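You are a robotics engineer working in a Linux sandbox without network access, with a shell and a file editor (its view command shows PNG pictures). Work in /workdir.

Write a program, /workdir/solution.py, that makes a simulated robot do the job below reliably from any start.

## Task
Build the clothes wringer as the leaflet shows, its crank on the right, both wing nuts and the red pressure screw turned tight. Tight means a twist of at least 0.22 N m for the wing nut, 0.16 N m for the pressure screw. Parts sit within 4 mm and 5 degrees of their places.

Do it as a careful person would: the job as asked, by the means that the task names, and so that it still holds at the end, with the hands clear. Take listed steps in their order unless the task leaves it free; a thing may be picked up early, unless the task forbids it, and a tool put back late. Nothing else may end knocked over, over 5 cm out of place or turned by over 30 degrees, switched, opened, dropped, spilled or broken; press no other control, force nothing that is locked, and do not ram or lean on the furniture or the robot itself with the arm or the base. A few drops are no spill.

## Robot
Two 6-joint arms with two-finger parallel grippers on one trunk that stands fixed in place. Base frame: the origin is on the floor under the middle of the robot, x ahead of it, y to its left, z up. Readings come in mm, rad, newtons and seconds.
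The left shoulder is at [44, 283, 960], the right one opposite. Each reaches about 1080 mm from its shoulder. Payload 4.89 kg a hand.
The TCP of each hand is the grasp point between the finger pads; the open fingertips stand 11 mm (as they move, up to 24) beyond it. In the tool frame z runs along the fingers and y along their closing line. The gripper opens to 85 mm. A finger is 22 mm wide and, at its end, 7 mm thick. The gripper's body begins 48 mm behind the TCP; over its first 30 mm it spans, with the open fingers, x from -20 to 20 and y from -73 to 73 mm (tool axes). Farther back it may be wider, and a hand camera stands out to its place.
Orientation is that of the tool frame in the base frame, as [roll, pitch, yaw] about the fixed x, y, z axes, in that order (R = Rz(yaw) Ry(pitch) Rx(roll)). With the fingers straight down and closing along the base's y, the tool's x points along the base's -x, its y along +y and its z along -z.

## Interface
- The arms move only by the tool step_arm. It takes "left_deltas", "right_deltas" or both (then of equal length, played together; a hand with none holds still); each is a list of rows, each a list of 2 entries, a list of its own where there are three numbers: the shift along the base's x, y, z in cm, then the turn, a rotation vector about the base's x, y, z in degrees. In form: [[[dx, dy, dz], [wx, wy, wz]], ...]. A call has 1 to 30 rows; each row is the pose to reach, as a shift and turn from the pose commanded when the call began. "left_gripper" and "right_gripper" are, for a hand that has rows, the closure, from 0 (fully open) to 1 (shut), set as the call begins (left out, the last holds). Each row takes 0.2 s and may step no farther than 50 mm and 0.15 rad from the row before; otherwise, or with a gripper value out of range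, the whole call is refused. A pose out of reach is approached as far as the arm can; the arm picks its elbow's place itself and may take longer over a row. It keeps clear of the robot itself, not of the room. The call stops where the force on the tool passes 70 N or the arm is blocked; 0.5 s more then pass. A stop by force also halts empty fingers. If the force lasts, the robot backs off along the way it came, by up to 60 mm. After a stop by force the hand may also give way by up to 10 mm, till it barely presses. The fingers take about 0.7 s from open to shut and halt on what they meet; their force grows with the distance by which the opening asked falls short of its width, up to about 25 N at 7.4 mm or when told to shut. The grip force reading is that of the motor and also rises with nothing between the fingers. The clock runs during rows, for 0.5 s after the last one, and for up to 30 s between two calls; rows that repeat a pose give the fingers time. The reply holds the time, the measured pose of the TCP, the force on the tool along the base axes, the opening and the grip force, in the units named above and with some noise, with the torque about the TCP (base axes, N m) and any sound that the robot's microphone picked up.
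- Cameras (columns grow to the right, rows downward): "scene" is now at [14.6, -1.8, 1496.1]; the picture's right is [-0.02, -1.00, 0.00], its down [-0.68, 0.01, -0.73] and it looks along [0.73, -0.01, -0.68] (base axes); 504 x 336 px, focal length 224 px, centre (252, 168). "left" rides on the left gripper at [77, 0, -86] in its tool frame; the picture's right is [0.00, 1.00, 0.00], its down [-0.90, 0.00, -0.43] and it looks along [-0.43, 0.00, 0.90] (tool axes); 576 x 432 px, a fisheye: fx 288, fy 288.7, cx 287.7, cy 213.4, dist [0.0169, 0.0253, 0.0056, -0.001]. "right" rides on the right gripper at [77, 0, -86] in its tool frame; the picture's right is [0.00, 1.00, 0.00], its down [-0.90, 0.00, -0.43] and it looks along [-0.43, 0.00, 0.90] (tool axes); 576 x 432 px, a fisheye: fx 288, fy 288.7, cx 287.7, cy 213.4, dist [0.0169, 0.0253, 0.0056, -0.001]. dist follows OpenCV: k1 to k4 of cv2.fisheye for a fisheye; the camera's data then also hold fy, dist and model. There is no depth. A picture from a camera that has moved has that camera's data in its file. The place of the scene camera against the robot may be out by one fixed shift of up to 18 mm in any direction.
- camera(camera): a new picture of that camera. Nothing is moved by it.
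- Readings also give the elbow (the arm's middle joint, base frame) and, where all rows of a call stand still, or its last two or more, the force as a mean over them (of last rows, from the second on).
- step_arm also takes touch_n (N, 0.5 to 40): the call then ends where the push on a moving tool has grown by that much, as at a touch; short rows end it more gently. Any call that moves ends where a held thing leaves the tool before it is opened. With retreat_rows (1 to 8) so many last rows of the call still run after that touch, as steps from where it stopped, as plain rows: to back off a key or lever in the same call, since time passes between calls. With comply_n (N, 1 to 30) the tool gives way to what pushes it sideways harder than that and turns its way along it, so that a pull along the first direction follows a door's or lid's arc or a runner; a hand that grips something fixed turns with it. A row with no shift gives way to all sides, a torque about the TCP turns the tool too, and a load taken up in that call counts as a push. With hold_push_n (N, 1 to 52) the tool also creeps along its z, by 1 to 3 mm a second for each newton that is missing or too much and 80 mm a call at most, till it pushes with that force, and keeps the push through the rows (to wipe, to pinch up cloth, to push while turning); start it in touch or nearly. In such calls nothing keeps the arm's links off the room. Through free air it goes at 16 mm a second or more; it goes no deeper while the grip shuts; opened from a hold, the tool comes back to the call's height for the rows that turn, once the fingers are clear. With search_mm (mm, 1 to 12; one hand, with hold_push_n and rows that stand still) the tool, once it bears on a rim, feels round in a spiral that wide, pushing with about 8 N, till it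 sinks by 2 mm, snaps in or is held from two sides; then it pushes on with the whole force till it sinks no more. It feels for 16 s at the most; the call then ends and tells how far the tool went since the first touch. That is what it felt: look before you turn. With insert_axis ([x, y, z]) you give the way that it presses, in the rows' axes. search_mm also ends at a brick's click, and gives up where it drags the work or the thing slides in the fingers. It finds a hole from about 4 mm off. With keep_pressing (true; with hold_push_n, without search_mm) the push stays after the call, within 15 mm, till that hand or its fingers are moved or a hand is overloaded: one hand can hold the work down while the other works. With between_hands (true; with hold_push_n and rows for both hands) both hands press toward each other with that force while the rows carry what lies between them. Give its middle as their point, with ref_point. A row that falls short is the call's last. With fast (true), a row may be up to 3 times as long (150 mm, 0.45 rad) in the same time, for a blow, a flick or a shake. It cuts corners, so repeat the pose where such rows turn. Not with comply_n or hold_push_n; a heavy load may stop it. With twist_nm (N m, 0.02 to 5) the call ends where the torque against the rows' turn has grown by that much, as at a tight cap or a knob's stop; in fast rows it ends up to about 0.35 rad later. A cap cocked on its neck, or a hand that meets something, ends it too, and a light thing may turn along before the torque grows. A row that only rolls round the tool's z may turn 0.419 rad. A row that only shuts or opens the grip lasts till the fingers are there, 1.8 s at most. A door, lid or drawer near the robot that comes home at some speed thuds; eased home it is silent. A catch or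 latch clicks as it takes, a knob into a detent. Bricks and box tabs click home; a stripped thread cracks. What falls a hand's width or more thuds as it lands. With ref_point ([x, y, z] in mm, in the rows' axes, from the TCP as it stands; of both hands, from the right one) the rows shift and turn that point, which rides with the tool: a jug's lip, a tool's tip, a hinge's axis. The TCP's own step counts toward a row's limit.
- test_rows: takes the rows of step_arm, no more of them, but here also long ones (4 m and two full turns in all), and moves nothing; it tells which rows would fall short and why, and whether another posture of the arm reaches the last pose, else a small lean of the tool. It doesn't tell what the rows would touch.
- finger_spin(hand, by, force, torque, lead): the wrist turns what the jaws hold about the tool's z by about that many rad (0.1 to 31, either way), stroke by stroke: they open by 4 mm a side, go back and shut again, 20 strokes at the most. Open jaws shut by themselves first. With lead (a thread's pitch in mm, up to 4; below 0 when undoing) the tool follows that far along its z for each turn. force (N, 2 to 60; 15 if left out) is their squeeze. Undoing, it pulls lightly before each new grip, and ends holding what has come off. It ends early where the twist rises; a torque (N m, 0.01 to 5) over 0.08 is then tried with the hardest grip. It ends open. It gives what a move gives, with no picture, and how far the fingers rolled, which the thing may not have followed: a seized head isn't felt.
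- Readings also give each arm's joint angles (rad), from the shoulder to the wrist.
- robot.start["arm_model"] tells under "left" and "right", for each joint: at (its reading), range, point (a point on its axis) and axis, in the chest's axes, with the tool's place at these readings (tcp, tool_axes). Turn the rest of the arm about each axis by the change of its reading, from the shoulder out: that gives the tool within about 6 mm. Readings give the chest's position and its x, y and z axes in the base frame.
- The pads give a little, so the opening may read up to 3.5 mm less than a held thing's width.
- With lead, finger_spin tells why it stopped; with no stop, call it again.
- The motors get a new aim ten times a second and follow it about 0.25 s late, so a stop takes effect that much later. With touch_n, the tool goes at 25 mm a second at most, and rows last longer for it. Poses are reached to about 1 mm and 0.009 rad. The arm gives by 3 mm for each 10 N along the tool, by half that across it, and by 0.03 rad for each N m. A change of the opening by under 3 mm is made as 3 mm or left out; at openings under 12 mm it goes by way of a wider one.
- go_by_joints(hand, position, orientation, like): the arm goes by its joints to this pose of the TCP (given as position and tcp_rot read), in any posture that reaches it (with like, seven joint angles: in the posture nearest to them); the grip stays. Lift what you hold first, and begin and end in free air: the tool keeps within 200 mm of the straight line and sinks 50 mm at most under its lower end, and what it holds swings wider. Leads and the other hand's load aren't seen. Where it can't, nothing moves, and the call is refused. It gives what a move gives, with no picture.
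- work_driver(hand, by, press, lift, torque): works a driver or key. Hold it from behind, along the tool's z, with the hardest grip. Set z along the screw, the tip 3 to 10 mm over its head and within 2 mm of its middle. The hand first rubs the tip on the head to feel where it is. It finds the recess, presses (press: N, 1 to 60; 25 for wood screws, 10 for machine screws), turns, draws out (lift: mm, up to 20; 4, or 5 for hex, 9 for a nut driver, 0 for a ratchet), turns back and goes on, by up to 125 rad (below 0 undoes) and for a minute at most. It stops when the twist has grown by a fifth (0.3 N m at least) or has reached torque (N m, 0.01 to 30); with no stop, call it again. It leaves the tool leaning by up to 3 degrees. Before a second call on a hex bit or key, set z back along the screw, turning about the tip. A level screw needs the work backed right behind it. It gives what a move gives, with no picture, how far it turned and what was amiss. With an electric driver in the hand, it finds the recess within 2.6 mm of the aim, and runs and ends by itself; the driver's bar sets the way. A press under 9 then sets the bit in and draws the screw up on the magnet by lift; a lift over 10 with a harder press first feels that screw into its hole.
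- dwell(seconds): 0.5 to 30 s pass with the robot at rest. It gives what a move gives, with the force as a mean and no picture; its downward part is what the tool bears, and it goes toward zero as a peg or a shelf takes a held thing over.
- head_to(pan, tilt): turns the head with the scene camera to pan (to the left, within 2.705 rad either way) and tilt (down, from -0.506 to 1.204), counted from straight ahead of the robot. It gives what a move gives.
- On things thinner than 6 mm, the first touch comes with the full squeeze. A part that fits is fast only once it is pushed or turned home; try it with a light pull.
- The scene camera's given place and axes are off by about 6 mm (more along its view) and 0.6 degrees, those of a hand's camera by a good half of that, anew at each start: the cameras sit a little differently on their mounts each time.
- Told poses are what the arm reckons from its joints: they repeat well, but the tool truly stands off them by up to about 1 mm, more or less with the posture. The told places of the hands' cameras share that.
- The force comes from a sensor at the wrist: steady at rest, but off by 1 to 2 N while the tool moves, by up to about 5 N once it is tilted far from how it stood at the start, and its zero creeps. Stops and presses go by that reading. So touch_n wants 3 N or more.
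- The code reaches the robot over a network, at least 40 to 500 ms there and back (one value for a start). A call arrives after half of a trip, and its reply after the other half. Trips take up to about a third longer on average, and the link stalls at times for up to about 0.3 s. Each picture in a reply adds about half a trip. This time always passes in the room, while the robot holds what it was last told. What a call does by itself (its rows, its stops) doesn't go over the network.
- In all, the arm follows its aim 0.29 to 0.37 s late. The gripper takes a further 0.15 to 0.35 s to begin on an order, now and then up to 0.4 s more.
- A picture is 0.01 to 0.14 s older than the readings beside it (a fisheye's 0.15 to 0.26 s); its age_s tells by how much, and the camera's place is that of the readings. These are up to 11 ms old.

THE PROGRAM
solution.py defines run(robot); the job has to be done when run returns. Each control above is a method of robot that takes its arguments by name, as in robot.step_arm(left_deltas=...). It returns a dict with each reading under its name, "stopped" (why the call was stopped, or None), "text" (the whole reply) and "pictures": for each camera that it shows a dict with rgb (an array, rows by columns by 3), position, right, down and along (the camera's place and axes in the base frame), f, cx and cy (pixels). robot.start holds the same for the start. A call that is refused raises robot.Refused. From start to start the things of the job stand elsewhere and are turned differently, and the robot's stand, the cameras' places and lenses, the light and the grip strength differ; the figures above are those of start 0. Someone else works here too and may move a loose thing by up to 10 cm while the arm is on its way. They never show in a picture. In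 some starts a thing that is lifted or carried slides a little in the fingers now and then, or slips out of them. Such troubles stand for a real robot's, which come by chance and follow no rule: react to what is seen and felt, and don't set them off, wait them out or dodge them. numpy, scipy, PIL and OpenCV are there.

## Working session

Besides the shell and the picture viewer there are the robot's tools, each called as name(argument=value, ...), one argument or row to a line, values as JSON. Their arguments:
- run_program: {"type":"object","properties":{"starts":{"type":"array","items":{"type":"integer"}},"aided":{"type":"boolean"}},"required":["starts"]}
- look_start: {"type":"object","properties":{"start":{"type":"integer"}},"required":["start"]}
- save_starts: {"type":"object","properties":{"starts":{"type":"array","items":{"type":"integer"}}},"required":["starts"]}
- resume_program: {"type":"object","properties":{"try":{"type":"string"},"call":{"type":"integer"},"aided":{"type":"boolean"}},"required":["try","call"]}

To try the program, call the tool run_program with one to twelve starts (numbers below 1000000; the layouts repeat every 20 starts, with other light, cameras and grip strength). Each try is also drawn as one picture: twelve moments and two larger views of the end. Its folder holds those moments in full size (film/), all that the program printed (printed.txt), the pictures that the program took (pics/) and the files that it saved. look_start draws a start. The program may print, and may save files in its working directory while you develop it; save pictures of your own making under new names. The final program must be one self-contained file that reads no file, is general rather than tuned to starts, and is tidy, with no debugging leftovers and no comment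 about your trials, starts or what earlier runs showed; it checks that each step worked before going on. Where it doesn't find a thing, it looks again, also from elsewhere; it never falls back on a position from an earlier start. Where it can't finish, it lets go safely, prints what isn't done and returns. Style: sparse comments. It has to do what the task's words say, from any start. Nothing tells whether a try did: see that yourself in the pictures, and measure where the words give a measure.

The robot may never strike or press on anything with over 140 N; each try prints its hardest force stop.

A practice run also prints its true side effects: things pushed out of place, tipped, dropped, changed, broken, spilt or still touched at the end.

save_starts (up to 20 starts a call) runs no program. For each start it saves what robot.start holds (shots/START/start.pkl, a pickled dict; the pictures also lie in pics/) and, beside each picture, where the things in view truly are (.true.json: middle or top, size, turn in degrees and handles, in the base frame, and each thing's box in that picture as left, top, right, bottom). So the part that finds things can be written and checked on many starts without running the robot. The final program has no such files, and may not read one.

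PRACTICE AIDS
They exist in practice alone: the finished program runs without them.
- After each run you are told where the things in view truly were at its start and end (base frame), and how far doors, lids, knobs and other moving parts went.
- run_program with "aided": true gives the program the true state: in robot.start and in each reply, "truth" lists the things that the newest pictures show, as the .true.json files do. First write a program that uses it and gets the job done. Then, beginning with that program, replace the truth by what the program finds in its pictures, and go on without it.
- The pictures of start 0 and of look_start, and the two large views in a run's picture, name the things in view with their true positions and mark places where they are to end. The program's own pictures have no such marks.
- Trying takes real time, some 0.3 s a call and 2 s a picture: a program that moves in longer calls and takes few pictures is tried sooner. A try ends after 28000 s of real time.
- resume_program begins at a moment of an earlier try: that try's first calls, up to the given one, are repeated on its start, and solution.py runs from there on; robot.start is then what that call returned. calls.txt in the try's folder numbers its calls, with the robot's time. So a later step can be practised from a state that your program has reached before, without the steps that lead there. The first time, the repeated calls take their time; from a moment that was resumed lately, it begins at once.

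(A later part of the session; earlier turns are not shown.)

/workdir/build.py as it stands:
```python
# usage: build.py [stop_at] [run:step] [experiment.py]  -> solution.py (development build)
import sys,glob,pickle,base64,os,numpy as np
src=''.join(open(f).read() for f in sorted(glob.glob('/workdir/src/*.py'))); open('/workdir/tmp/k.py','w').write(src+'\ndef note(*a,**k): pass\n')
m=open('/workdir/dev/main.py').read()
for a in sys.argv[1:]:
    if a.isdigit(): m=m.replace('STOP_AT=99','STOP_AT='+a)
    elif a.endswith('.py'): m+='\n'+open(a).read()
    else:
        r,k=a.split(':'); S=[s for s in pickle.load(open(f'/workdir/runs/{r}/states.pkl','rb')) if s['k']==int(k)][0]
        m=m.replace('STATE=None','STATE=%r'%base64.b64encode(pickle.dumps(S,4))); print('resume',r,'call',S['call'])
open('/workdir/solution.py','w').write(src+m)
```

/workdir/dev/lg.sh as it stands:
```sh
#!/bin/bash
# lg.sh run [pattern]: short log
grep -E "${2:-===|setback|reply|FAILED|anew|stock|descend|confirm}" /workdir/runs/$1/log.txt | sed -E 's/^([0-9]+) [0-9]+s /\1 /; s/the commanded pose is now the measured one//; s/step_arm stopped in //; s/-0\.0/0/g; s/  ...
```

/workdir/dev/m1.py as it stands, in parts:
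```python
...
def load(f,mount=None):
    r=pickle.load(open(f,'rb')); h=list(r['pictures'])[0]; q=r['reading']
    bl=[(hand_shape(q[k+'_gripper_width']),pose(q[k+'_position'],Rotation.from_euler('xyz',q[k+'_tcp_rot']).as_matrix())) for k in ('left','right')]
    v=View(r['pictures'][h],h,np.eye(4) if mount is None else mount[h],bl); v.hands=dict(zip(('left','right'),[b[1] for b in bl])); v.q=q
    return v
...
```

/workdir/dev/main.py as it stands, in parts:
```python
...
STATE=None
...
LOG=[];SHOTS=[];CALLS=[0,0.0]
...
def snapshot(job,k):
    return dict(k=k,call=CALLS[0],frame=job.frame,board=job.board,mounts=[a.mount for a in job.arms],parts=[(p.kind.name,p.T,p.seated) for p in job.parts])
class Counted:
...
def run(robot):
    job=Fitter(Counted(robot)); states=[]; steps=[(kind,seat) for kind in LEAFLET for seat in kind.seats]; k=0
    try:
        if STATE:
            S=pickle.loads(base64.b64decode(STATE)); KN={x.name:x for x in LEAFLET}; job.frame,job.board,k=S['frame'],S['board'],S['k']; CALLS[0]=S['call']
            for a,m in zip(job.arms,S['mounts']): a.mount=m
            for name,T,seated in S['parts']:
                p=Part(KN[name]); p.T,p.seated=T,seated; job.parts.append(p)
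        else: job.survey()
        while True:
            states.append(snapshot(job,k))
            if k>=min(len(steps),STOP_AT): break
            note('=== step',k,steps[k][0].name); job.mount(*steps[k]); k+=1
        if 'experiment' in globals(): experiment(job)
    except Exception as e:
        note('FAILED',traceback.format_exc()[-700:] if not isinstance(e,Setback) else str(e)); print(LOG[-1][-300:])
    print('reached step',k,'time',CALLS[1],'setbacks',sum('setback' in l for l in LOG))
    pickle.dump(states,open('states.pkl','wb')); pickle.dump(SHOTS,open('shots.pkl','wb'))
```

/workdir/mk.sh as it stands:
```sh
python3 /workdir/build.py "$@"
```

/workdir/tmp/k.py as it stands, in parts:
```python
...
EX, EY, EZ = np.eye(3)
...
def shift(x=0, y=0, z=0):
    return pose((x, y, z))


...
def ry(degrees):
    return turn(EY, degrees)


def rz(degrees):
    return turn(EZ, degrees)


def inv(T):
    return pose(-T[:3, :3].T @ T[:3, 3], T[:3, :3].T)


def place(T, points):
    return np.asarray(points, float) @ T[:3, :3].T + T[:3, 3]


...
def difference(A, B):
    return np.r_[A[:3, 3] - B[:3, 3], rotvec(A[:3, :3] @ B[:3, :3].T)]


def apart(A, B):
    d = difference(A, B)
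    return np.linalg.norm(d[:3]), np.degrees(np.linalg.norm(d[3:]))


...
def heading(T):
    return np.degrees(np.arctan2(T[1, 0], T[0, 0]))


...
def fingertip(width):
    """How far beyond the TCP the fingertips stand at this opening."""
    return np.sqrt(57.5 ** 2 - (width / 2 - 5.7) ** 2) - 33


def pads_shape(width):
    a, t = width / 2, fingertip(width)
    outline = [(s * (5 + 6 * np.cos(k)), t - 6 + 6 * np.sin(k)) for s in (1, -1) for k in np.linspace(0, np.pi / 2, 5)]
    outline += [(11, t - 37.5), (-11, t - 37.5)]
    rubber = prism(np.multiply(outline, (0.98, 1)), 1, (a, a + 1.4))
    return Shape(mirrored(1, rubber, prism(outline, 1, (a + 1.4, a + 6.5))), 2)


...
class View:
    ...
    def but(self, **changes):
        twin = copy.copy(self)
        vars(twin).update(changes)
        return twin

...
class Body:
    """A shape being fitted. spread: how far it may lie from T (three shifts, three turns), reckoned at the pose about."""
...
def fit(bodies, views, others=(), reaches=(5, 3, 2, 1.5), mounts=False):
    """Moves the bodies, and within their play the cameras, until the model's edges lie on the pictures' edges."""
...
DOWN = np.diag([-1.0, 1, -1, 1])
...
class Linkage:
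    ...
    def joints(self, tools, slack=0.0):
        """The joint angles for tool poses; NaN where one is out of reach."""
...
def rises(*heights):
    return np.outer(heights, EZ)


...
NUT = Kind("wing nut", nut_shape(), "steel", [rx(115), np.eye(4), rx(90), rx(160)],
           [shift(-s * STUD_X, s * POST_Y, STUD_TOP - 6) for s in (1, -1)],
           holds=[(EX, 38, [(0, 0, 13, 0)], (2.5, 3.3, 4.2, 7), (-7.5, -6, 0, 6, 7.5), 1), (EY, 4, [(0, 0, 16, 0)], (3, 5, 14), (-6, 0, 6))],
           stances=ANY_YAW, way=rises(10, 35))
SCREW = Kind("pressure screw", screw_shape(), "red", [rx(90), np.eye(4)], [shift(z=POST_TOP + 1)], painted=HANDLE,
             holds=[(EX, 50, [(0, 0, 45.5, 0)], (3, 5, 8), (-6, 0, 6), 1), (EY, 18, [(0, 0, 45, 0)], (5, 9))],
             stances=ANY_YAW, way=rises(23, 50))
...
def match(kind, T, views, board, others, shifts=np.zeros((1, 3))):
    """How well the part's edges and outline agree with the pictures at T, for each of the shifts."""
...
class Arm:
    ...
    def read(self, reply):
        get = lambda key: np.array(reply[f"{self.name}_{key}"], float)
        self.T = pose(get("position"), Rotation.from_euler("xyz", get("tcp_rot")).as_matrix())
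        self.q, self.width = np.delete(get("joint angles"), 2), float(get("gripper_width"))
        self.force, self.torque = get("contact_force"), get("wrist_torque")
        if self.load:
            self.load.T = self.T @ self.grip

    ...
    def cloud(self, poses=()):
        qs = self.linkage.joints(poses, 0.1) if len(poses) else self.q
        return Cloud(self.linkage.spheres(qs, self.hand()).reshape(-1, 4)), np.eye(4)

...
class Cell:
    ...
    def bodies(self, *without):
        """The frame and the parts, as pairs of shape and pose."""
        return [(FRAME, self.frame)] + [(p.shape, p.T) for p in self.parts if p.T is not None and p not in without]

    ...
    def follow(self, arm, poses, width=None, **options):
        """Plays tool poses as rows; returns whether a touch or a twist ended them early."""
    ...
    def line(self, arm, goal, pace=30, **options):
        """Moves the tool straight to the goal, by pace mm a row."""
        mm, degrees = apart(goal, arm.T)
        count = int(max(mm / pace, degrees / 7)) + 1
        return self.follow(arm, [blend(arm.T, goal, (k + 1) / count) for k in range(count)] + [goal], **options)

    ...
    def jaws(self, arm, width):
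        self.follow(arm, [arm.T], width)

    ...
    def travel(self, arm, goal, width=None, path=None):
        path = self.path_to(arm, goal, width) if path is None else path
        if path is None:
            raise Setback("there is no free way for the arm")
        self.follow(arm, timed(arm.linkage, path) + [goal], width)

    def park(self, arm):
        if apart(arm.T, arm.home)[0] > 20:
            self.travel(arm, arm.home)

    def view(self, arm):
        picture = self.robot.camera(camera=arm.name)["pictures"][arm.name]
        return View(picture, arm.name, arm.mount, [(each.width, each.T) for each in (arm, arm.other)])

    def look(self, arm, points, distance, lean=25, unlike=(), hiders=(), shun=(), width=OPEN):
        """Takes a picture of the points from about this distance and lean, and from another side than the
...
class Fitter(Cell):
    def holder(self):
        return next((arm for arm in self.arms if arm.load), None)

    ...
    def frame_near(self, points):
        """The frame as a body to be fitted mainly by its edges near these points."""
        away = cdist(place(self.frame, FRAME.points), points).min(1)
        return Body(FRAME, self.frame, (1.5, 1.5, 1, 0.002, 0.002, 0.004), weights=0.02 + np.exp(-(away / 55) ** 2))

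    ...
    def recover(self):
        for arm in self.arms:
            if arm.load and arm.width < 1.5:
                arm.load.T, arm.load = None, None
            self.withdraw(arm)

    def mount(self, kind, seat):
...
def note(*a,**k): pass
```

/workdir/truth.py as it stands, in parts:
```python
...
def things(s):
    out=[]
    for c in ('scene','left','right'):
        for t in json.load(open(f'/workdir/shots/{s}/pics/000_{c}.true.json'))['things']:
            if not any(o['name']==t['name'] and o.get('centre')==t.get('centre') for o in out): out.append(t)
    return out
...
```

```bash
cd /workdir && cat dev/ds.py dev/dv.py tool.py truth.py | head -120; ls runs/006_start15 runs/008_start15 | head -60
```

```text
import sys,pickle,glob; sys.path[:0]=['/workdir/tmp','/workdir/dev','/workdir']
from k import *
np.set_printoptions(precision=2,suppress=True,linewidth=170)
def data(n):
    f=sorted(glob.glob(f'/workdir/runs/01[12]_start{n}/data.pkl'))[-1]
    D=pickle.load(open(f,'rb'))
    for d in D: d['picture']['rgb']=cv2.imdecode(d['picture']['rgb'],1)
    return D
def view_of(d,M=None):
    v=View(d['picture'],d['name'],np.eye(4) if M is None else M[d['name']],[d['hands'][k][::-1] for k in sorted(d['hands'],key=lambda k:k!=d['name'])])
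    v.d=d
    return v
def truth_of(D,name):
    out=[]
    for d in D:
        for t in d['truth']:
            if t['name']==name and t not in out: out.append(t)
    return out
def frame_truth(D):
    t=truth_of(D,'wringer frame')[0]; return shift(*t['centre'][:2],749)@rz(t['yaw']+90)
def mm(T): return difference(T,np.eye(4))*[1,1,1,57.3,57.3,57.3]
class Acc:
    """mean displacement of each model edge"""
    def __init__(s,shape): s.s=shape; n=len(shape.points); s.H=np.zeros((n,3,3)); s.b=np.zeros((n,3))
    def add(s,v,T,others=(),reach=2):
        i,P,uv,nn=v.edges_of(s.s,T,others)
        if not len(i): return
        o,w=find_edges(v,uv,nn,reach); g=np.stack([((v.project(P+0.1*e)-uv)*nn).sum(1) for e in T[:3,:3].T],1)/0.1
        w=w/(1+(o/1.0)**2)
        np.add.at(s.H,i,w[:,None,None]*g[:,:,None]*g[:,None]); np.add.at(s.b,i,(w*o)[:,None]*g)
    def report(s,least=50,sel=lambda p:True):
        sh=s.s; key=np.round(np.c_[sh.left,sh.right,(sh.left*sh.points).sum(1),(sh.right*sh.points).sum(1)],1)
        _,lab=np.unique(key,axis=0,return_inverse=True); lab=lab.ravel()
        for k in range(lab.max()+1):
            m=lab==k; H=s.H[m].sum(0)
            if np.trace(H)>least and sel(sh.points[m].mean(0)):
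                d=np.linalg.solve(H+np.eye(3)*np.trace(H)*0.02,s.b[m].sum(0)); print(sh.points[m].mean(0).round(1),'t',sh.tangents[m][0].round(1),'d',d,int(np.trace(H)))
def calibrated(n):
    D=data(n); F,M,Ts=pickle.load(open(f'/workdir/tmp/cal{n}.pkl','rb')); vs=[view_of(d,M) for d in D]
    for v,T in zip(vs,Ts): v.T=T
    return D,F,vs
import sys,pickle; sys.path[:0]=['/workdir/tmp','/workdir/dev','/workdir']
from k import *
import tool
np.set_printoptions(precision=2,suppress=True,linewidth=160)
def Z(d): return turn(EZ,d)
def Y(d): return turn(EY,d)
def X(d): return turn(EX,d)
def cam(v):
    c=dict(position=v.eye,right=v.T[:3,0],down=v.T[:3,1],along=v.T[:3,2],f=v.focal[0],fy=v.focal[1],cx=v.centre[0],cy=v.centre[1],rgb=v.rgb)
    if v.lens is not None: c['dist']=v.lens
    return c
def overlay(v,items,px=400,others=(),pad=12,g=0.7,dots=True):
    """crop round the first item, with model edges"""
    uv=v.project(place(items[0][1],items[0][0].corners))
    lo=np.maximum(uv.min(0)-pad,0).astype(int); hi=np.minimum(uv.max(0)+pad,v.size).astype(int)
    if (hi-lo).min()<4: return np.zeros((10,10,3),np.uint8)
    s=px/(hi-lo).max()
    im=tool.gam(cv2.resize(v.rgb[lo[1]:hi[1],lo[0]:hi[0],::-1],None,fx=s,fy=s,interpolation=cv2.INTER_CUBIC),g)
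    for sh,T in items if dots else []:
        i,P,uv,n=v.edges_of(sh,T,[o for o in list(items)+list(others) if o[1] is not T])
        for p in (uv-lo+0.5)*s-0.5: cv2.circle(im,tuple(np.round(p*16).astype(int)),14,(255,0,255),-1,cv2.LINE_AA,4)
    return im
import numpy as np,cv2,pickle,glob
def ld(f):
    r=pickle.load(open(f,'rb')); return list(r['pictures'].values())[0]
def proj(c,P):
    P=np.asarray(P,float)-c['position']; x=P@c['right']; y=P@c['down']; z=P@c['along']
    if 'dist' not in c: return np.stack([c['cx']+c['f']*x/z,c['cy']+c['f']*y/z],-1)
    r=np.hypot(x,y)+1e-12; t=np.arctan2(r,z); k=c['dist']; t2=t*t
    d=t*(1+t2*(k[0]+t2*(k[1]+t2*(k[2]+t2*k[3]))))/r
    return np.stack([c['cx']+c['f']*x*d,c['cy']+c['fy']*y*d],-1)
def ray(c,uv):
    uv=np.asarray(uv,float); x=(uv[...,0]-c['cx'])/c['f']; y=(uv[...,1]-c['cy'])/c.get('fy',c['f'])
    if 'dist' in c:
        d=np.hypot(x,y)+1e-12; t=d.copy(); k=c['dist']
        for _ in range(8):
            t2=t*t; t=d/(1+t2*(k[0]+t2*(k[1]+t2*(k[2]+t2*k[3]))))
        x,y,z=x*np.sin(t)/d,y*np.sin(t)/d,np.cos(t)
    else: z=np.ones_like(x)
    v=x[...,None]*c['right']+y[...,None]*c['down']+z[...,None]*c['along']
    return v/np.linalg.norm(v,axis=-1,keepdims=True)
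def plane(c,o,u,v,ru,rv_,res):
    a=np.arange(ru[0],ru[1],res*np.sign(ru[1]-ru[0])); b=np.arange(rv_[0],rv_[1],res*np.sign(rv_[1]-rv_[0]))
    P=np.array(o,float)+a[None,:,None]*np.array(u,float)+b[:,None,None]*np.array(v,float)
    m=proj(c,P).astype(np.float32)
    return cv2.remap(c['rgb'][...,::-1].copy(),m[...,0],m[...,1],cv2.INTER_CUBIC)
def grid(ims,n):
    h=max(i.shape[0] for i in ims); w=max(i.shape[1] for i in ims)
    ims=[cv2.copyMakeBorder(i,0,h-i.shape[0]+2,0,w-i.shape[1]+2,cv2.BORDER_CONSTANT) for i in ims]
    while len(ims)%n: ims.append(ims[0]*0)
    return np.vstack([np.hstack(ims[i:i+n]) for i in range(0,len(ims),n)])
def view(c,at,half,px=600,up=(0,0,1)):
    """virtual pinhole view at a point, +-half mm there"""
    at=np.array(at,float); d=at-c['position']; d/=np.linalg.norm(d)
    up=np.array(up,float)
    if abs(d@up)>0.97: up=np.array([1.,0,0])
    u=np.cross(d,up); u/=np.linalg.norm(u); v=np.cross(d,u)
    h=half if np.ndim(half) else (half,half)
    return plane(c,at,u,v,(-h[0],h[0]),(-h[1],h[1]),2*max(h)/px)
def gam(im,g=0.7): return (255*(im/255.)**g).astype(np.uint8)
def gridded(c,o,u,v,ru,rv_,res,step=10,g=0.7):
    im=gam(plane(c,o,u,v,ru,rv_,res),g); ov=im.copy()
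    for a in np.arange(np.ceil(min(ru)/step)*step,max(ru),step):
        x=int(round(abs(a-ru[0])/res)); cv2.line(ov,(x,0),(x,im.shape[0]),(0,0,255) if a==0 else (255,255,255),1); cv2.putText(im,'%g'%a,(x+1,11),0,0.35,(0,255,255),1); cv2.putText(ov,'%g'%a,(x+1,11),0,0.35,(0,255,255),1)
    for a in np.arange(np.ceil(min(rv_)/step)*step,max(rv_),step):
        y=int(round(abs(a-rv_[0])/res)); cv2.line(ov,(0,y),(im.shape[1],y),(0,0,255) if a==0 else (255,255,255),1); cv2.putText(im,'%g'%a,(1,y-1),0,0.35,(0,255,255),1); cv2.putText(ov,'%g'%a,(1,y-1),0,0.35,(0,255,255),1)
    return cv2.addWeighted(im,0.7,ov,0.3,0)
import json,glob
def things(s):
    out=[]
    for c in ('scene','left','right'):
        for t in json.load(open(f'/workdir/shots/{s}/pics/000_{c}.true.json'))['things']:
            if not any(o['name']==t['name'] and o.get('centre')==t.get('centre') for o in out): out.append(t)
    return out
if __name__=='__main__':
    names=['wringer parts board','wringer frame','drip pan','wooden bearing','brass bearing','crank roller','plain roller','leaf spring','top bar','feed board','wing nut','pressure screw']
    for n in names:
        print(n)
        for s in range(20):
runs/006_start15:
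brass0.pkl
brass1.pkl
brass2.pkl
brass3.pkl
brass4.pkl
brass_hand.pkl
brass_pre.pkl
calls.txt
film
film.png
nut0.pkl
nut1.pkl
nut2.pkl
nut3.pkl
nut4.pkl
nut_hand.pkl
nut_pre.pkl
pics
printed.txt
solution.py
spring0.pkl
spring1.pkl
spring2.pkl
spring3.pkl
spring4.pkl
spring_hand.pkl
spring_pre.pkl
wood0.pkl
wood1.pkl
wood2.pkl
wood3.pkl
wood4.pkl
wood_hand.pkl
wood_pre.pkl

runs/008_start15:
calls.txt
film
film.png
pics
printed.txt
solution.py
spin0.pkl
spin1.pkl
spin2.pkl
spin3.pkl
```

```bash
cd /workdir && export OMP_NUM_THREADS=1 OPENBLAS_NUM_THREADS=1 && python3 - <<'E'
import truth
for t in truth.things(15):
    if t['name'] in('wing nut','pressure screw'): print(t)
import re
s=open('dev/main.py').read()
s=s.replace("S=pickle.loads(base64.b64decode(STATE));","S=min(pickle.loads(base64.b64decode(STATE)),key=lambda S:abs(S['time']-robot.start['time'])); job.S=S;")
s=s.replace("return dict(k=k,call=CALLS[0],","return dict(k=k,call=CALLS[0],time=CALLS[1],")
open('dev/main.py','w').write(s)
open('build.py','w').write('''# usage: build.py [stop_at] [run:step ...] [experiment.py]  -> solution.py (development build)
import sys,glob,pickle,base64,os,re,numpy as np
src=''.join(open(f).read() for f in sorted(glob.glob('/workdir/src/*.py'))); open('/workdir/tmp/k.py','w').write(src+'\\ndef note(*a,**k): pass\\n')
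m=open('/workdir/dev/main.py').read(); SS=[]
for a in sys.argv[1:]:
    if a.isdigit(): m=m.replace('STOP_AT=99','STOP_AT='+a)
    elif a.endswith('.py'): m+='\\n'+open(a).read()
    else:
        r,k=a.split(':'); S=[s for s in pickle.load(open(f'/workdir/runs/{r}/states.pkl','rb')) if str(s['k'])==k][-1]
        calls=[l.split() for l in open(f'/workdir/runs/{r}/calls.txt') if l[0].isdigit() or l.strip()[:1].isdigit()]
        if 'time' in S: c=min(calls[::-1],key=lambda c:abs(float(c[1])-S['time']))
        else: c=[c for c in calls if int(c[0])==S['call']][0]; S['time']=float(c[1])
        S['run']=r; SS.append(S); print('resume',r,'call',c,S['call'])
if SS: m=m.replace('STATE=None','STATE=%r'%base64.b64encode(pickle.dumps(SS,4)))
open('/workdir/solution.py','w').write(src+m)
''')
E
head -3 runs/014_start9/calls.txt; tail -2 runs/014_start9/log.txt; tail -2 runs/014_start15/log.txt; tail -2 runs/014_start15/calls.txt;  ./mk.sh 014_start9:9 014_start15:9 014_start5:9; cat runs/008_start15/printed.txt | cut -c1-400 | head -20
```

```text
{'name': 'wing nut', 'centre': [631.0, 60.0, 755.0], 'size': [38.0, 15.0, 21.0], 'yaw': -30.0, 'tilt': 115, 'foot_top_z': [744.0, 766.0]}
{'name': 'wing nut', 'centre': [605.0, 0.0, 759.0], 'size': [38.0, 15.0, 21.0], 'yaw': 0.0, 'tilt': 0, 'foot_top_z': [749.0, 770.0]}
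{'name': 'pressure screw', 'centre': [569.0, -57.0, 758.0], 'size': [50.0, 18.0, 53.0], 'yaw': 169.0, 'tilt': 90, 'foot_top_z': [749.0, 767.0], 'box': [249, 195, 261, 205]}
1 2.3 s step_arm
2 2.4 s camera
3 4.7 s step_arm
595 1050s descend 0.68 (0.4 0.2 -2.5) (-0.0 0.0 -0.0)
599 1053s confirm 0.70 487.00 1.93 0.51 (0.5 -0.6 1.8 -0.2 0.4 0.2) #61
606 1229s descend 0.51 (0.0 0.0 0.3) (0.0 0.0 0.0)
610 1232s confirm 0.73 507.00 0.50 0.53 (0.2 -0.1 0.4 0.0 0.5 -0.0) #64
609 1232.6 s camera
610 1232.9 s camera
resume 014_start9 call ['599', '1053.6', 's', 'camera'] 599
resume 014_start15 call ['610', '1232.9', 's', 'camera'] 610
resume 014_start5 call ['467', '1014.6', 's', 'camera'] 467
T [ 769.3  149.8 1000.6] f [ 0.  -0.2 -0.8] m [0.04 0.   0.01] w 4.0 [771.0, 150.0, 978.0] 0.0 1 [967.0, 989.0]
  >> stopped in row 14 (left hand): the force on the tool changed by as much as was asked; the commanded pose now lies on the row's line, as far along as the tool got ["stopped in row 14 (left hand): the force on the tool changed by as much as was asked; the commanded pose now lies on the row's line, as far along as the tool got"]
T [769.5 149.6 988.4] f [-0.9 -0.4 -0.2] m [ 0.06 -0.05  0.01] w 4.0 [771.0, 150.0, 965.0] 1.0 0 [955.0, 976.0]
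T [769.8 150.5 988.4] f [-0.4  3.6 -0.6] m [-0.04 -0.05  0.05] w 4.0 [771.0, 150.0, 965.0] -29.0 0 [955.0, 976.0]
T [770.2 151.1 988.3] f [ 2.6  4.1 -0.9] m [ 0.1  -0.11  0.05] w 4.0 [771.0, 150.0, 965.0] -60.0 0 [955.0, 976.0]
T [770.9 151.4 988.3] f [ 5.5  3.8 -1.7] m [ 0.24 -0.21  0.04] w 4.0 [771.0, 150.0, 965.0] -90.0 0 [955.0, 976.0]
T [770.9 151.5 988.3] f [-0.2 -0.4 -0.7] m [ 0.06 -0.01  0.01] w 16.7 [771.0, 150.0, 965.0] -90.0 0 [955.0, 976.0]
['time: 90.9', 'fingers rolled: 6.283', 'strokes: 3']
T [770.8 149.5 988.1] f [-0.3 -0.5 -0.8] m [ 0.09 -0.04  0.  ] w 12.7 [770.0, 150.0, 965.0] -89.0 0 [955.0, 976.0]
['time: 121.6', 'fingers rolled: 6.283', 'strokes: 3']
T [770.6 150.3 988.4] f [ 0.   0.  -0.9] m [0.01 0.02 0.  ] w 12.7 [770.0, 150.0, 965.0] -89.0 0 [955.0, 976.0]
['time: 150.9', 'fingers rolled: 6.283', 'strokes: 3']
T [770.5 150.1 988.4] f [-0.7 -0.2 -0.8] m [ 0.04 -0.09  0.  ] w 12.7 [770.0, 150.0, 965.0] -89.0 0 [955.0, 976.0]
['time: 188.4', 'fingers rolled: 6.283', 'strokes: 3']
T [770.2 149.2 988.3] f [ 0.   0.1 -0.9] m [-0.01  0.01 -0.01] w 12.7 [770.0, 150.0, 965.0] -88.0 0 [955.0, 976.0]
T [ 770.3  149.1 1038.3] f [-0.1 -0.2 -0.5] m [ 0.05 -0.01 -0.02] w 12.7 [770.0, 150.0, 965.0] -88.0 0 [955.0, 976.0]
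```

```bash
cd /workdir && export OMP_NUM_THREADS=1 OPENBLAS_NUM_THREADS=1 && cat > dev/x3.py <<'E'
def read_wings(self, part, seat, views):
    kind, others = part.kind, self.bodies(part)
    shifts, tried, found = rises(*np.arange(-14, 3, 1.0)), [], []
    for yaw in range(0, 180, 8):
        T = self.frame @ seat @ rz(yaw)
        scores = match(kind, T, views, None, others, shifts)
        tried.append((scores.max(), shift(*shifts[scores.argmax()]) @ T))
    for _, T in sorted(tried, key=lambda t: -t[0])[:4]:
        body, frame = Body(kind.shape, T, (0.7, 0.7, 2, 0.02, 0.02, 0.15)), self.frame_near(place(T, kind.shape.points[::12]))
        fit([body, frame], [view.but(play=(0.7, 0.002)) for view in views], others[1:], (3, 2, 1.5))
        found.append((body, frame))
    body, frame = max(found, key=lambda f: f[0].support)
    note('wings', body.support, body.count, difference(inv(frame.T) @ body.T, seat), views=views, bodies=[body, frame])
    part.T = body.T
def experiment(job):
    R=job.robot; out=[]
    def say(*a): note(*a); print(LOG[-1][:230])
    def tr(name,at):
        ts=[t for t in R.last.get('truth',[]) if t['name']==name]
        if not ts: return None
        t=min(ts,key=lambda t:np.linalg.norm(np.subtract(t['centre'],at))); return t['centre'],t['yaw'],t['tilt']
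    spin_first='start15' in job.S['run']
    for kind,seat in ((NUT,NUT.seats[0]),(NUT,NUT.seats[1]),(SCREW,SCREW.seats[0])):
      try:
        note('=== step',kind.name); job.mount(kind,seat); S=job.frame@seat
        part=min([p for p in job.parts if p.kind is kind and p.seated],key=lambda p:apart(p.T,S)[0])
        arm=job.arms[int(S[1,3]<0)]; pts=place(S,kind.shape.points[::12]); tipz=11 if kind is NUT else 41
        job.park(arm.other); job.park(arm)
        lean=0 if spin_first else 30
        out_dir=np.degrees(np.arctan2(*(S[:3,3]-arm.linkage.root)[1::-1]))
        A=rz(out_dir)@ry(-lean)@DOWN@rz(90*arm.side if lean else 0)
        def tool(A,p,w): return shift(*p)@A@shift(z=-fingertip(w))
        job.travel(arm,tool(A,S[:3,3]+(tipz+45)*EZ,0),30)
        sw=[arm.cloud([tool(A,S[:3,3]+(x,y,tipz-10),0) for x in(-30,30) for y in (-30,30)])]
        v2=job.look(arm.other,pts,170,65,[],job.bodies(part),sw)
        def wings(tag):
            vs=[job.view(arm),job.view(arm.other)]; t=tr(kind.name,S[:3,3]); read_wings(job,part,seat,vs); say(tag,t,difference(inv(job.frame)@part.T,seat))
        wings('placed')
        def faces(w):
            Ts=[shift(*S[:2,3],part.T[2,3]+tipz-1)@rz(heading(part.T)+k)@DOWN@shift(z=-fingertip(4 if kind is NUT else 18)) for k in (0,180)]
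            return min(Ts,key=lambda T:np.nan_to_num(abs(arm.linkage.joints(T)[5]),nan=9))
        def up(): job.line(arm,shift(z=45)@arm.T)
        if spin_first and seat is not NUT.seats[1]:
            T=faces(0); job.travel(arm,shift(z=45)@T,24 if kind is NUT else 36); job.line(arm,T,touch_n=4); job.jaws(arm,0); say('w',arm.width,arm.force)
            r=R.finger_spin(hand=arm.name,by=6.28,lead=1.0); [a.read(r) for a in job.arms]; say([l for l in r['text'].split('\n') if not l.startswith(('left','right','chest','head'))])
            up(); wings('spun')
        tips=place(A@shift(z=-fingertip(0)),pads_shape(0).points); low=tips[:,2].min(); tips=tips[tips[:,2]<low+4]-low*EZ*0
        r0=7 if kind is NUT else 12
        def orbit(a,z):
            u=np.array([np.cos(a),np.sin(a),0]); return tool(A,np.r_[S[:2,3],z-low]+u*(r0+(-tips@u).max()),0)
        for turns in (2,3,4,6):
            a0=np.radians(heading(part.T)+90); z=part.T[2,3]+tipz
            job.travel(arm,orbit(a0,z+45),0); s=job.line(arm,orbit(a0,z),touch_n=4)
            N=24; poses=[orbit(a0-k*2*np.pi/N,z-0.8*k/N) for k in range(1,turns*N+1)]; t0=CALLS[1]
            s2=job.follow(arm,poses,touch_n=5); say('orbit',turns,s,s2,CALLS[1]-t0,arm.force,R.last['stopped'] and R.last['stopped'][:18])
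            if s2:
                k=np.argmin([apart(P,arm.T)[0] for P in poses[:N]]); job.line(arm,shift(*(orbit(a0-(k-2)*2*np.pi/N,z)-orbit(a0-(k+1)*2*np.pi/N,z))[:3,3])@arm.T)
            up(); wings('orbited')
            if s2: break
        T=faces(0); job.travel(arm,shift(z=45)@T,24 if kind is NUT else 36); job.line(arm,T,touch_n=4); job.jaws(arm,0); job.follow(arm,[arm.T]*3); T=arm.T; M0=arm.torque.copy(); say('w',arm.width,arm.force); cur=[]
        for d in range(6,130,6):
            G=shift(*S[:2,3],0)@rz(-d)@shift(*-S[:2,3],0)@T; job.follow(arm,[G]*4); m=(arm.torque-M0)[2]; cur.append('%d:%.2f'%(d,m))
            if abs(m)>0.33: break
        say(*cur,'w',arm.width,arm.force); job.jaws(arm,24 if kind is NUT else 36); up(); wings('tight')
        job.park(arm.other); job.park(arm)
      except Exception as e:
        say('EXC',str(e) if isinstance(e,Setback) else traceback.format_exc()[-220:])
        try: job.recover()
        except Exception: pass
        if job.holder(): break
E
./mk.sh 9 014_start9:9 014_start15:9 dev/x3.py
```

```text
resume 014_start9 call ['599', '1053.6', 's', 'camera'] 599
resume 014_start15 call ['610', '1232.9', 's', 'camera'] 610
```

resume_program(
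  try="014_start15",
  call=610,
  aided=true,
)

```text
start 15: the program ran to its end; ended at 1912 s after 368 calls; force stops 0; side effects: wringer thumb is still touched; picture: runs/016_start15/film.png
truly, at the start (base frame, mm): wringer frame middle [785.0, 40.0, 855.0], turned -90.0 degrees; drip pan middle [728.0, 393.0, 756.0], turned 179.0 degrees; wooden bearing middle [570.0, 159.0, 760.0], turned -81.0 degrees; brass bearing middle [622.0, -107.0, 763.0], turned 1.0 degrees; wooden bearing middle [543.0, 34.0, 751.0], turned 64.0 degrees; brass bearing middle [537.0, -115.0, 754.0], turned 92.0 degrees; crank roller middle [729.0, -192.0, 771.0], turned 0.0 degrees; plain roller middle [700.0, 314.0, 771.0], turned 0.0 degrees; leaf spring middle [678.0, -271.0, 761.0], turned -177.0 degrees; top bar middle [695.0, 235.0, 766.0], turned 0.0 degrees; feed board middle [687.0, -377.0, 750.0], turned 180.0 degrees; wing nut middle [631.0, 60.0, 755.0], turned -30.0 degrees; wing nut middle [605.0, 0.0, 759.0], turned 0.0 degrees; pressure screw middle [569.0, -57.0, 758.0], turned 169.0 degrees; red mailer left inner wall middle [690.0, -458.0, 741.0], turned to 0.0 degrees (shut 90.0, open 0.0); wringer parts board middle [725.0, 40.0, 764.0], turned -90.0 degrees
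truly, at the end (base frame, mm): wringer frame middle [790.0, 40.0, 855.0], turned -93.0 degrees; drip pan middle [791.0, 40.0, 778.0], turned 87.0 degrees; wooden bearing middle [797.0, 150.0, 830.0], turned -93.0 degrees; brass bearing middle [798.0, 150.0, 882.0], turned -93.0 degrees; brass bearing middle [785.0, -70.0, 882.0], turned 87.0 degrees; crank roller middle [784.0, 11.0, 809.0], turned -93.0 degrees; plain roller middle [792.0, 41.0, 873.0], turned 87.0 degrees; leaf spring middle [792.0, 40.0, 908.0], turned -93.0 degrees; top bar middle [791.0, 40.0, 939.0], turned 87.0 degrees; feed board middle [687.0, -377.0, 750.0], turned 180.0 degrees; wing nut middle [783.0, 151.0, 965.0], turned 90.0 degrees; wing nut middle [799.0, -70.0, 965.0], turned -82.0 degrees; pressure screw middle [786.0, 40.0, 1007.0], turned 105.0 degrees; wringer parts board middle [724.0, 44.0, 764.0], turned -90.0 degrees; leaflet middle [1040.0, 210.0, 873.0], turned -92.0 degrees
truly, parts that move: red mailer left inner wall turns from 90 (shut) to 0 (open) degrees: 0 at the start, 0 to 0 on the way, 0 at the end; red mailer left front ear turns from 90 (shut) to 0 (open) degrees: -0 at the start, -0 to -0 on the way, -0 at the end; red mailer left wall top turns from 90 (shut) to 0 (open) degrees: 0 at the start, 0 to 0 on the way, 0 at the end
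650 1317s placed ([772.0, 151.0, 965.0] 61.0 0) (-0.1 0.3 -1.6 -1.2 -0.1 60.4)
653 1327s w 4.00 (1.2 -0.7 0.6)
654 1354s (time: 1353.9 fingers rolled: 6.283 strokes: 3)
657 1355s spun ([772.0, 151.0, 965.0] -119.0 0) (-0.0 0.4 -2.3 -0.8 -0.4 60.5)
660 1366s orbit 2 False True 1.80 (0.1 -0.6 0.4) stopped in row 5 (
664 1368s orbited ([772.0, 151.0, 965.0] -140.0 0) (-0.2 0.4 -2.1 -0.7 -0.3 39.1)
668 1378s w 4.00 (0.6 0.0 0.9)
689 1414s 6:0.04 12:0.02 18:0.04 24:0.04 30:0.05 36:0.04 42:0.04 48:0.04 54:0.03 60:0.04 66:0.03 72:0.05 78:0.03 84:0.03 90:0.04 96:0.04 102:0.04 108:0.03 114:0.03 120:0.03 126:0.04 w 4.00 (2.9 9.4 -3.7)
693 1418s tight ([772.0, 150.0, 965.0] 93.0 0) (-0.2 0.3 -2.5 -0.4 -0.0 93.3)
734 1507s placed ([801.0, -70.0, 965.0] 46.0 0) (0.1 0.2 -2.3 -0.3 -0.4 46.0)
737 1515s orbit 2 False True 1.50 (1.6 -0.1 -0.1) stopped in row 4 (
741 1517s orbited ([803.0, -70.0, 965.0] 46.0 0) (0.7 0.2 -0.8 0.1 -0.1 44.5)
745 1527s w 4.00 (6.3 -3.4 0.9)
766 1562s 6:0.05 12:0.04 18:0.04 24:0.05 30:0.06 36:0.06 42:0.06 48:0.07 54:0.04 60:0.04 66:0.03 72:-0.03 78:0.02 84:0.00 90:0.02 96:0.06 102:0.02 108:0.05 114:0.07 120:0.08 126:0.06 w 4.00 (9.5 4.5 0.9)
770 1565s tight ([799.0, -70.0, 965.0] -82.0 0) (-0.3 -0.4 -3.5 -0.2 -0.3 98.5)
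976 1909s EXC the pressure screw could not be put in
reached step 9 time 1911.9 setbacks 4
```

```bash
cd /workdir && dev/lg.sh 016_start15 "===|setback|reply|FAILED|anew|stock|descend|confirm|plan|grip|measure|close|pregrasp" 150 | cut -c1-150 | head -90
```

```text
610 === step wing nut
615 close wing nut 1.22 (1.8 1.7)
615 plan wing nut seat (4.9 left 25.9)
617 pregrasp 0.49 148.41 (-0.6 -0.3 -0.1 -0.6 0.2 -0.7) #0
623 grip 38.10 38 (-0.1 0 1.9)
625 measure 0.58 133.70 (-1.1 -0.3 0.3 0.1 0.4 -0.3) (0.2 0.2 1.0) #1
625 plan wing nut seat (1.6 left 25.3)
629 measure 0.56 265.32 (1.1 -0.5 0.6 0.2 -0.2 0.3) (0.5 0.3 0.4) 0.47 41.38 (0.4 0 -0.4 0 0 0) #2
635 measure 0.48 399.92 (0.2 0.6 -1.1 0.3 0.1 0.3) (0.4 0.3 0.4) 0.51 51.56 (0.5 -0.3 -0.7 0 0 0) #3
639 descend -0.95 (5.2 -5.7 4.9) (0.4 0.7 0.7)
643 confirm 0.47 173.09 1.53 0.68 (0.1 -0.4 -1.5 0.4 -0.5 1.5) #4
695 === step wing nut
699 close wing nut 1.10 (2.0 4.6)
699 plan wing nut seat (1.1 right 0.7)
701 pregrasp 0.53 153.73 (0 -0.3 0.2 0.4 0.2 0.3) #9
707 grip 38.10 38 (1.2 -0.4 1.2)
709 measure 0.53 146.70 (-0.2 -0.4 -0.7 -0.1 -0.8 -0.2) (0.2 0.5 0.8) #10
709 plan wing nut seat (0.1 right 0.7)
713 measure 0.51 279.55 (0.7 -0.5 0.1 0.8 1.1 0.4) (0.3 0.3 0.5) 0.46 43.12 (0.3 0.1 -0.2 0 0 0) #11
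719 measure 0.47 409.78 (-0.4 -0.1 0.5 0.3 0.6 0.4) (0.3 0.3 0.4) 0.46 50.83 (0.1 0.6 0 0 0 0) #12
723 descend -1.45 (1.4 -0.2 1.2) (0.1 0.2 0)
727 confirm 0.49 311.97 1.96 1.51 (-0.1 0.4 -1.9 -0.9 -1.2 0.3) #13
772 === step pressure screw
776 close pressure screw 0.75 (5.3 10.3)
778 close pressure screw 0.68 (10.7 18.7)
780 close pressure screw 0.69 (6.3 8.3)
780 plan pressure screw seat (4.3 left 3.3)
783 pregrasp 0.33 209.35 (0.9 0.3 -1.3 -1.0 -0.7 1.3) #17
789 grip 50.80 50 (-0.6 -0.6 0.1)
791 measure 0.41 203.44 (-1.3 -2.3 -0.6 -0.8 3.1 -2.5) (0.2 0.4 0.9) #18
791 plan pressure screw seat (0.3 left 3.0)
795 measure 0.43 379.42 (2.8 -0.4 -1.9 -2.5 -2.8 -0.1) (0.6 0.3 0.3) 08 0.86 (-0.1 0.1 0 0 0 0) #19
801 measure 0.46 500.54 (-0.5 -0.4 -0.6 -0.6 1.1 -0.4) (0.5 0.2 0.3) 0.21 11.17 (-0.1 0 -0.1 0 0 0) #20
805 descend 19.50 (3.4 -6.8 7.1) (-0.3 1.0 1.0)
810 measure 0.45 500.78 (0.1 1.2 -1.2 0.4 1.7 1.5) (0.6 0.2 0.3) 0.30 10.53 (0.0 -0.1 -0.3 0 0 0) #21
814 descend 19.19 (3.6 -6.3 6.7) (-0.3 0.9 1.0)
819 descend 19.18 (4.1 -6.2 8.3) (-0.3 1.0 0.9)
824 descend 19.10 (4.0 -6.7 7.9) (-0.3 0.9 1.0)
829 descend 19.13 (3.9 -5.6 7.7) (-0.3 0.9 0.9)
834 descend 18.99 (4.3 -5.7 8.1) (-0.3 0.9 0.9)
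835 setback the part does not go in
837 plan pressure screw seat (0.0 left 90.1)
842 measure 0.43 363.38 (-0.5 0.3 0.6 0.6 -1.4 0.5) (0.6 0.2 0.3) 0.28 3.59 (0.1 0 0 0 0 0) #22
848 measure 0.44 481.07 (-0.2 0.4 -0.5 0 1.1 0) (0.5 0.2 0.3) 0.26 13.03 (0.1 -0.2 -0.1 0 0 0) #23
852 descend 19.28 (3.1 -5.4 8.6) (-0.3 1.0 1.0)
857 measure 0.47 483.95 (-0.4 0.2 -0.6 0.3 0.8 0.2) (0.5 0.2 0.3) 0.28 10.93 (-0.5 0.2 -0.1 0 0 0) #24
861 descend 19.97 (3.1 -5.8 8.0) (-0.3 1.0 1.0)
866 descend 19.70 (4.0 -5.8 7.5) (-0.3 0.9 0.9)
871 descend 19.89 (3.6 -6.1 7.6) (-0.3 0.9 1.0)
876 descend 19.79 (3.0 -6.4 6.8) (-0.3 0.9 1.0)
881 descend 19.87 (3.9 -6.3 7.3) (-0.3 0.9 1.0)
882 setback the part does not go in
884 plan pressure screw seat (0.0 left 91.4)
889 measure 0.44 367.13 (0.5 -0.2 0.4 0.6 -1.3 0.1) (0.6 0.2 0.3) 09 0.80 (0 0 0 0 0 0) #25
895 measure 0.42 502.22 (-0.2 0.6 0.6 -0.1 0.4 0.1) (0.6 0.2 0.4) 0.27 11.89 (-0.3 0.2 0 0 0 0) #26
899 descend 19.20 (4.0 -6.0 8.0) (-0.3 0.9 1.0)
904 measure 0.40 513.27 (-0.3 -0.5 -0.9 -0.1 0.8 -0.2) (0.5 0.2 0.3) 0.26 12.42 (-0.3 0.2 0 0 0 0) #27
908 descend 19.48 (3.9 -6.0 7.6) (-0.3 0.9 1.0)
913 descend 19.34 (3.0 -6.1 7.5) (-0.3 0.9 1.0)
918 descend 19.50 (3.9 -6.0 6.9) (-0.3 0.8 1.0)
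923 descend 19.37 (4.1 -6.3 7.1) (-0.3 0.9 1.0)
928 descend 19.18 (3.6 -6.2 7.6) (-0.3 0.9 1.0)
929 setback the part does not go in
931 plan pressure screw seat (0.0 left 91.9)
936 measure 0.44 367.13 (0.4 0.1 0.4 0.3 -1.0 0.3) (0.6 0.2 0.3) 0.11 0.83 (0.1 0 0 0 0 0) #28
942 measure 0.41 515.22 (-0.3 0.6 0.7 0.5 -0.4 0.5) (0.5 0.2 0.3) 0.28 12.11 (0.1 0 0 0 0 0) #29
946 descend 19.24 (3.2 -6.8 7.4) (-0.3 0.9 1.1)
951 measure 0.40 504.10 (-0.5 -0.5 -0.8 -0.4 1.2 -0.7) (0.6 0.2 0.4) 0.28 12.33 (-0.3 0.1 0 0 0 0) #30
955 descend 19.67 (3.6 -6.2 7.1) (-0.3 0.8 0.9)
960 descend 19.44 (3.7 -6.0 6.7) (-0.3 0.8 0.9)
965 descend 19.47 (3.5 -6.8 7.2) (-0.3 1.0 1.1)
970 descend 19.46 (3.5 -6.7 6.6) (-0.3 0.9 1.1)
975 descend 19.63 (2.2 -6.3 7.9) (-0.3 1.0 1.0)
976 setback the part does not go in
```

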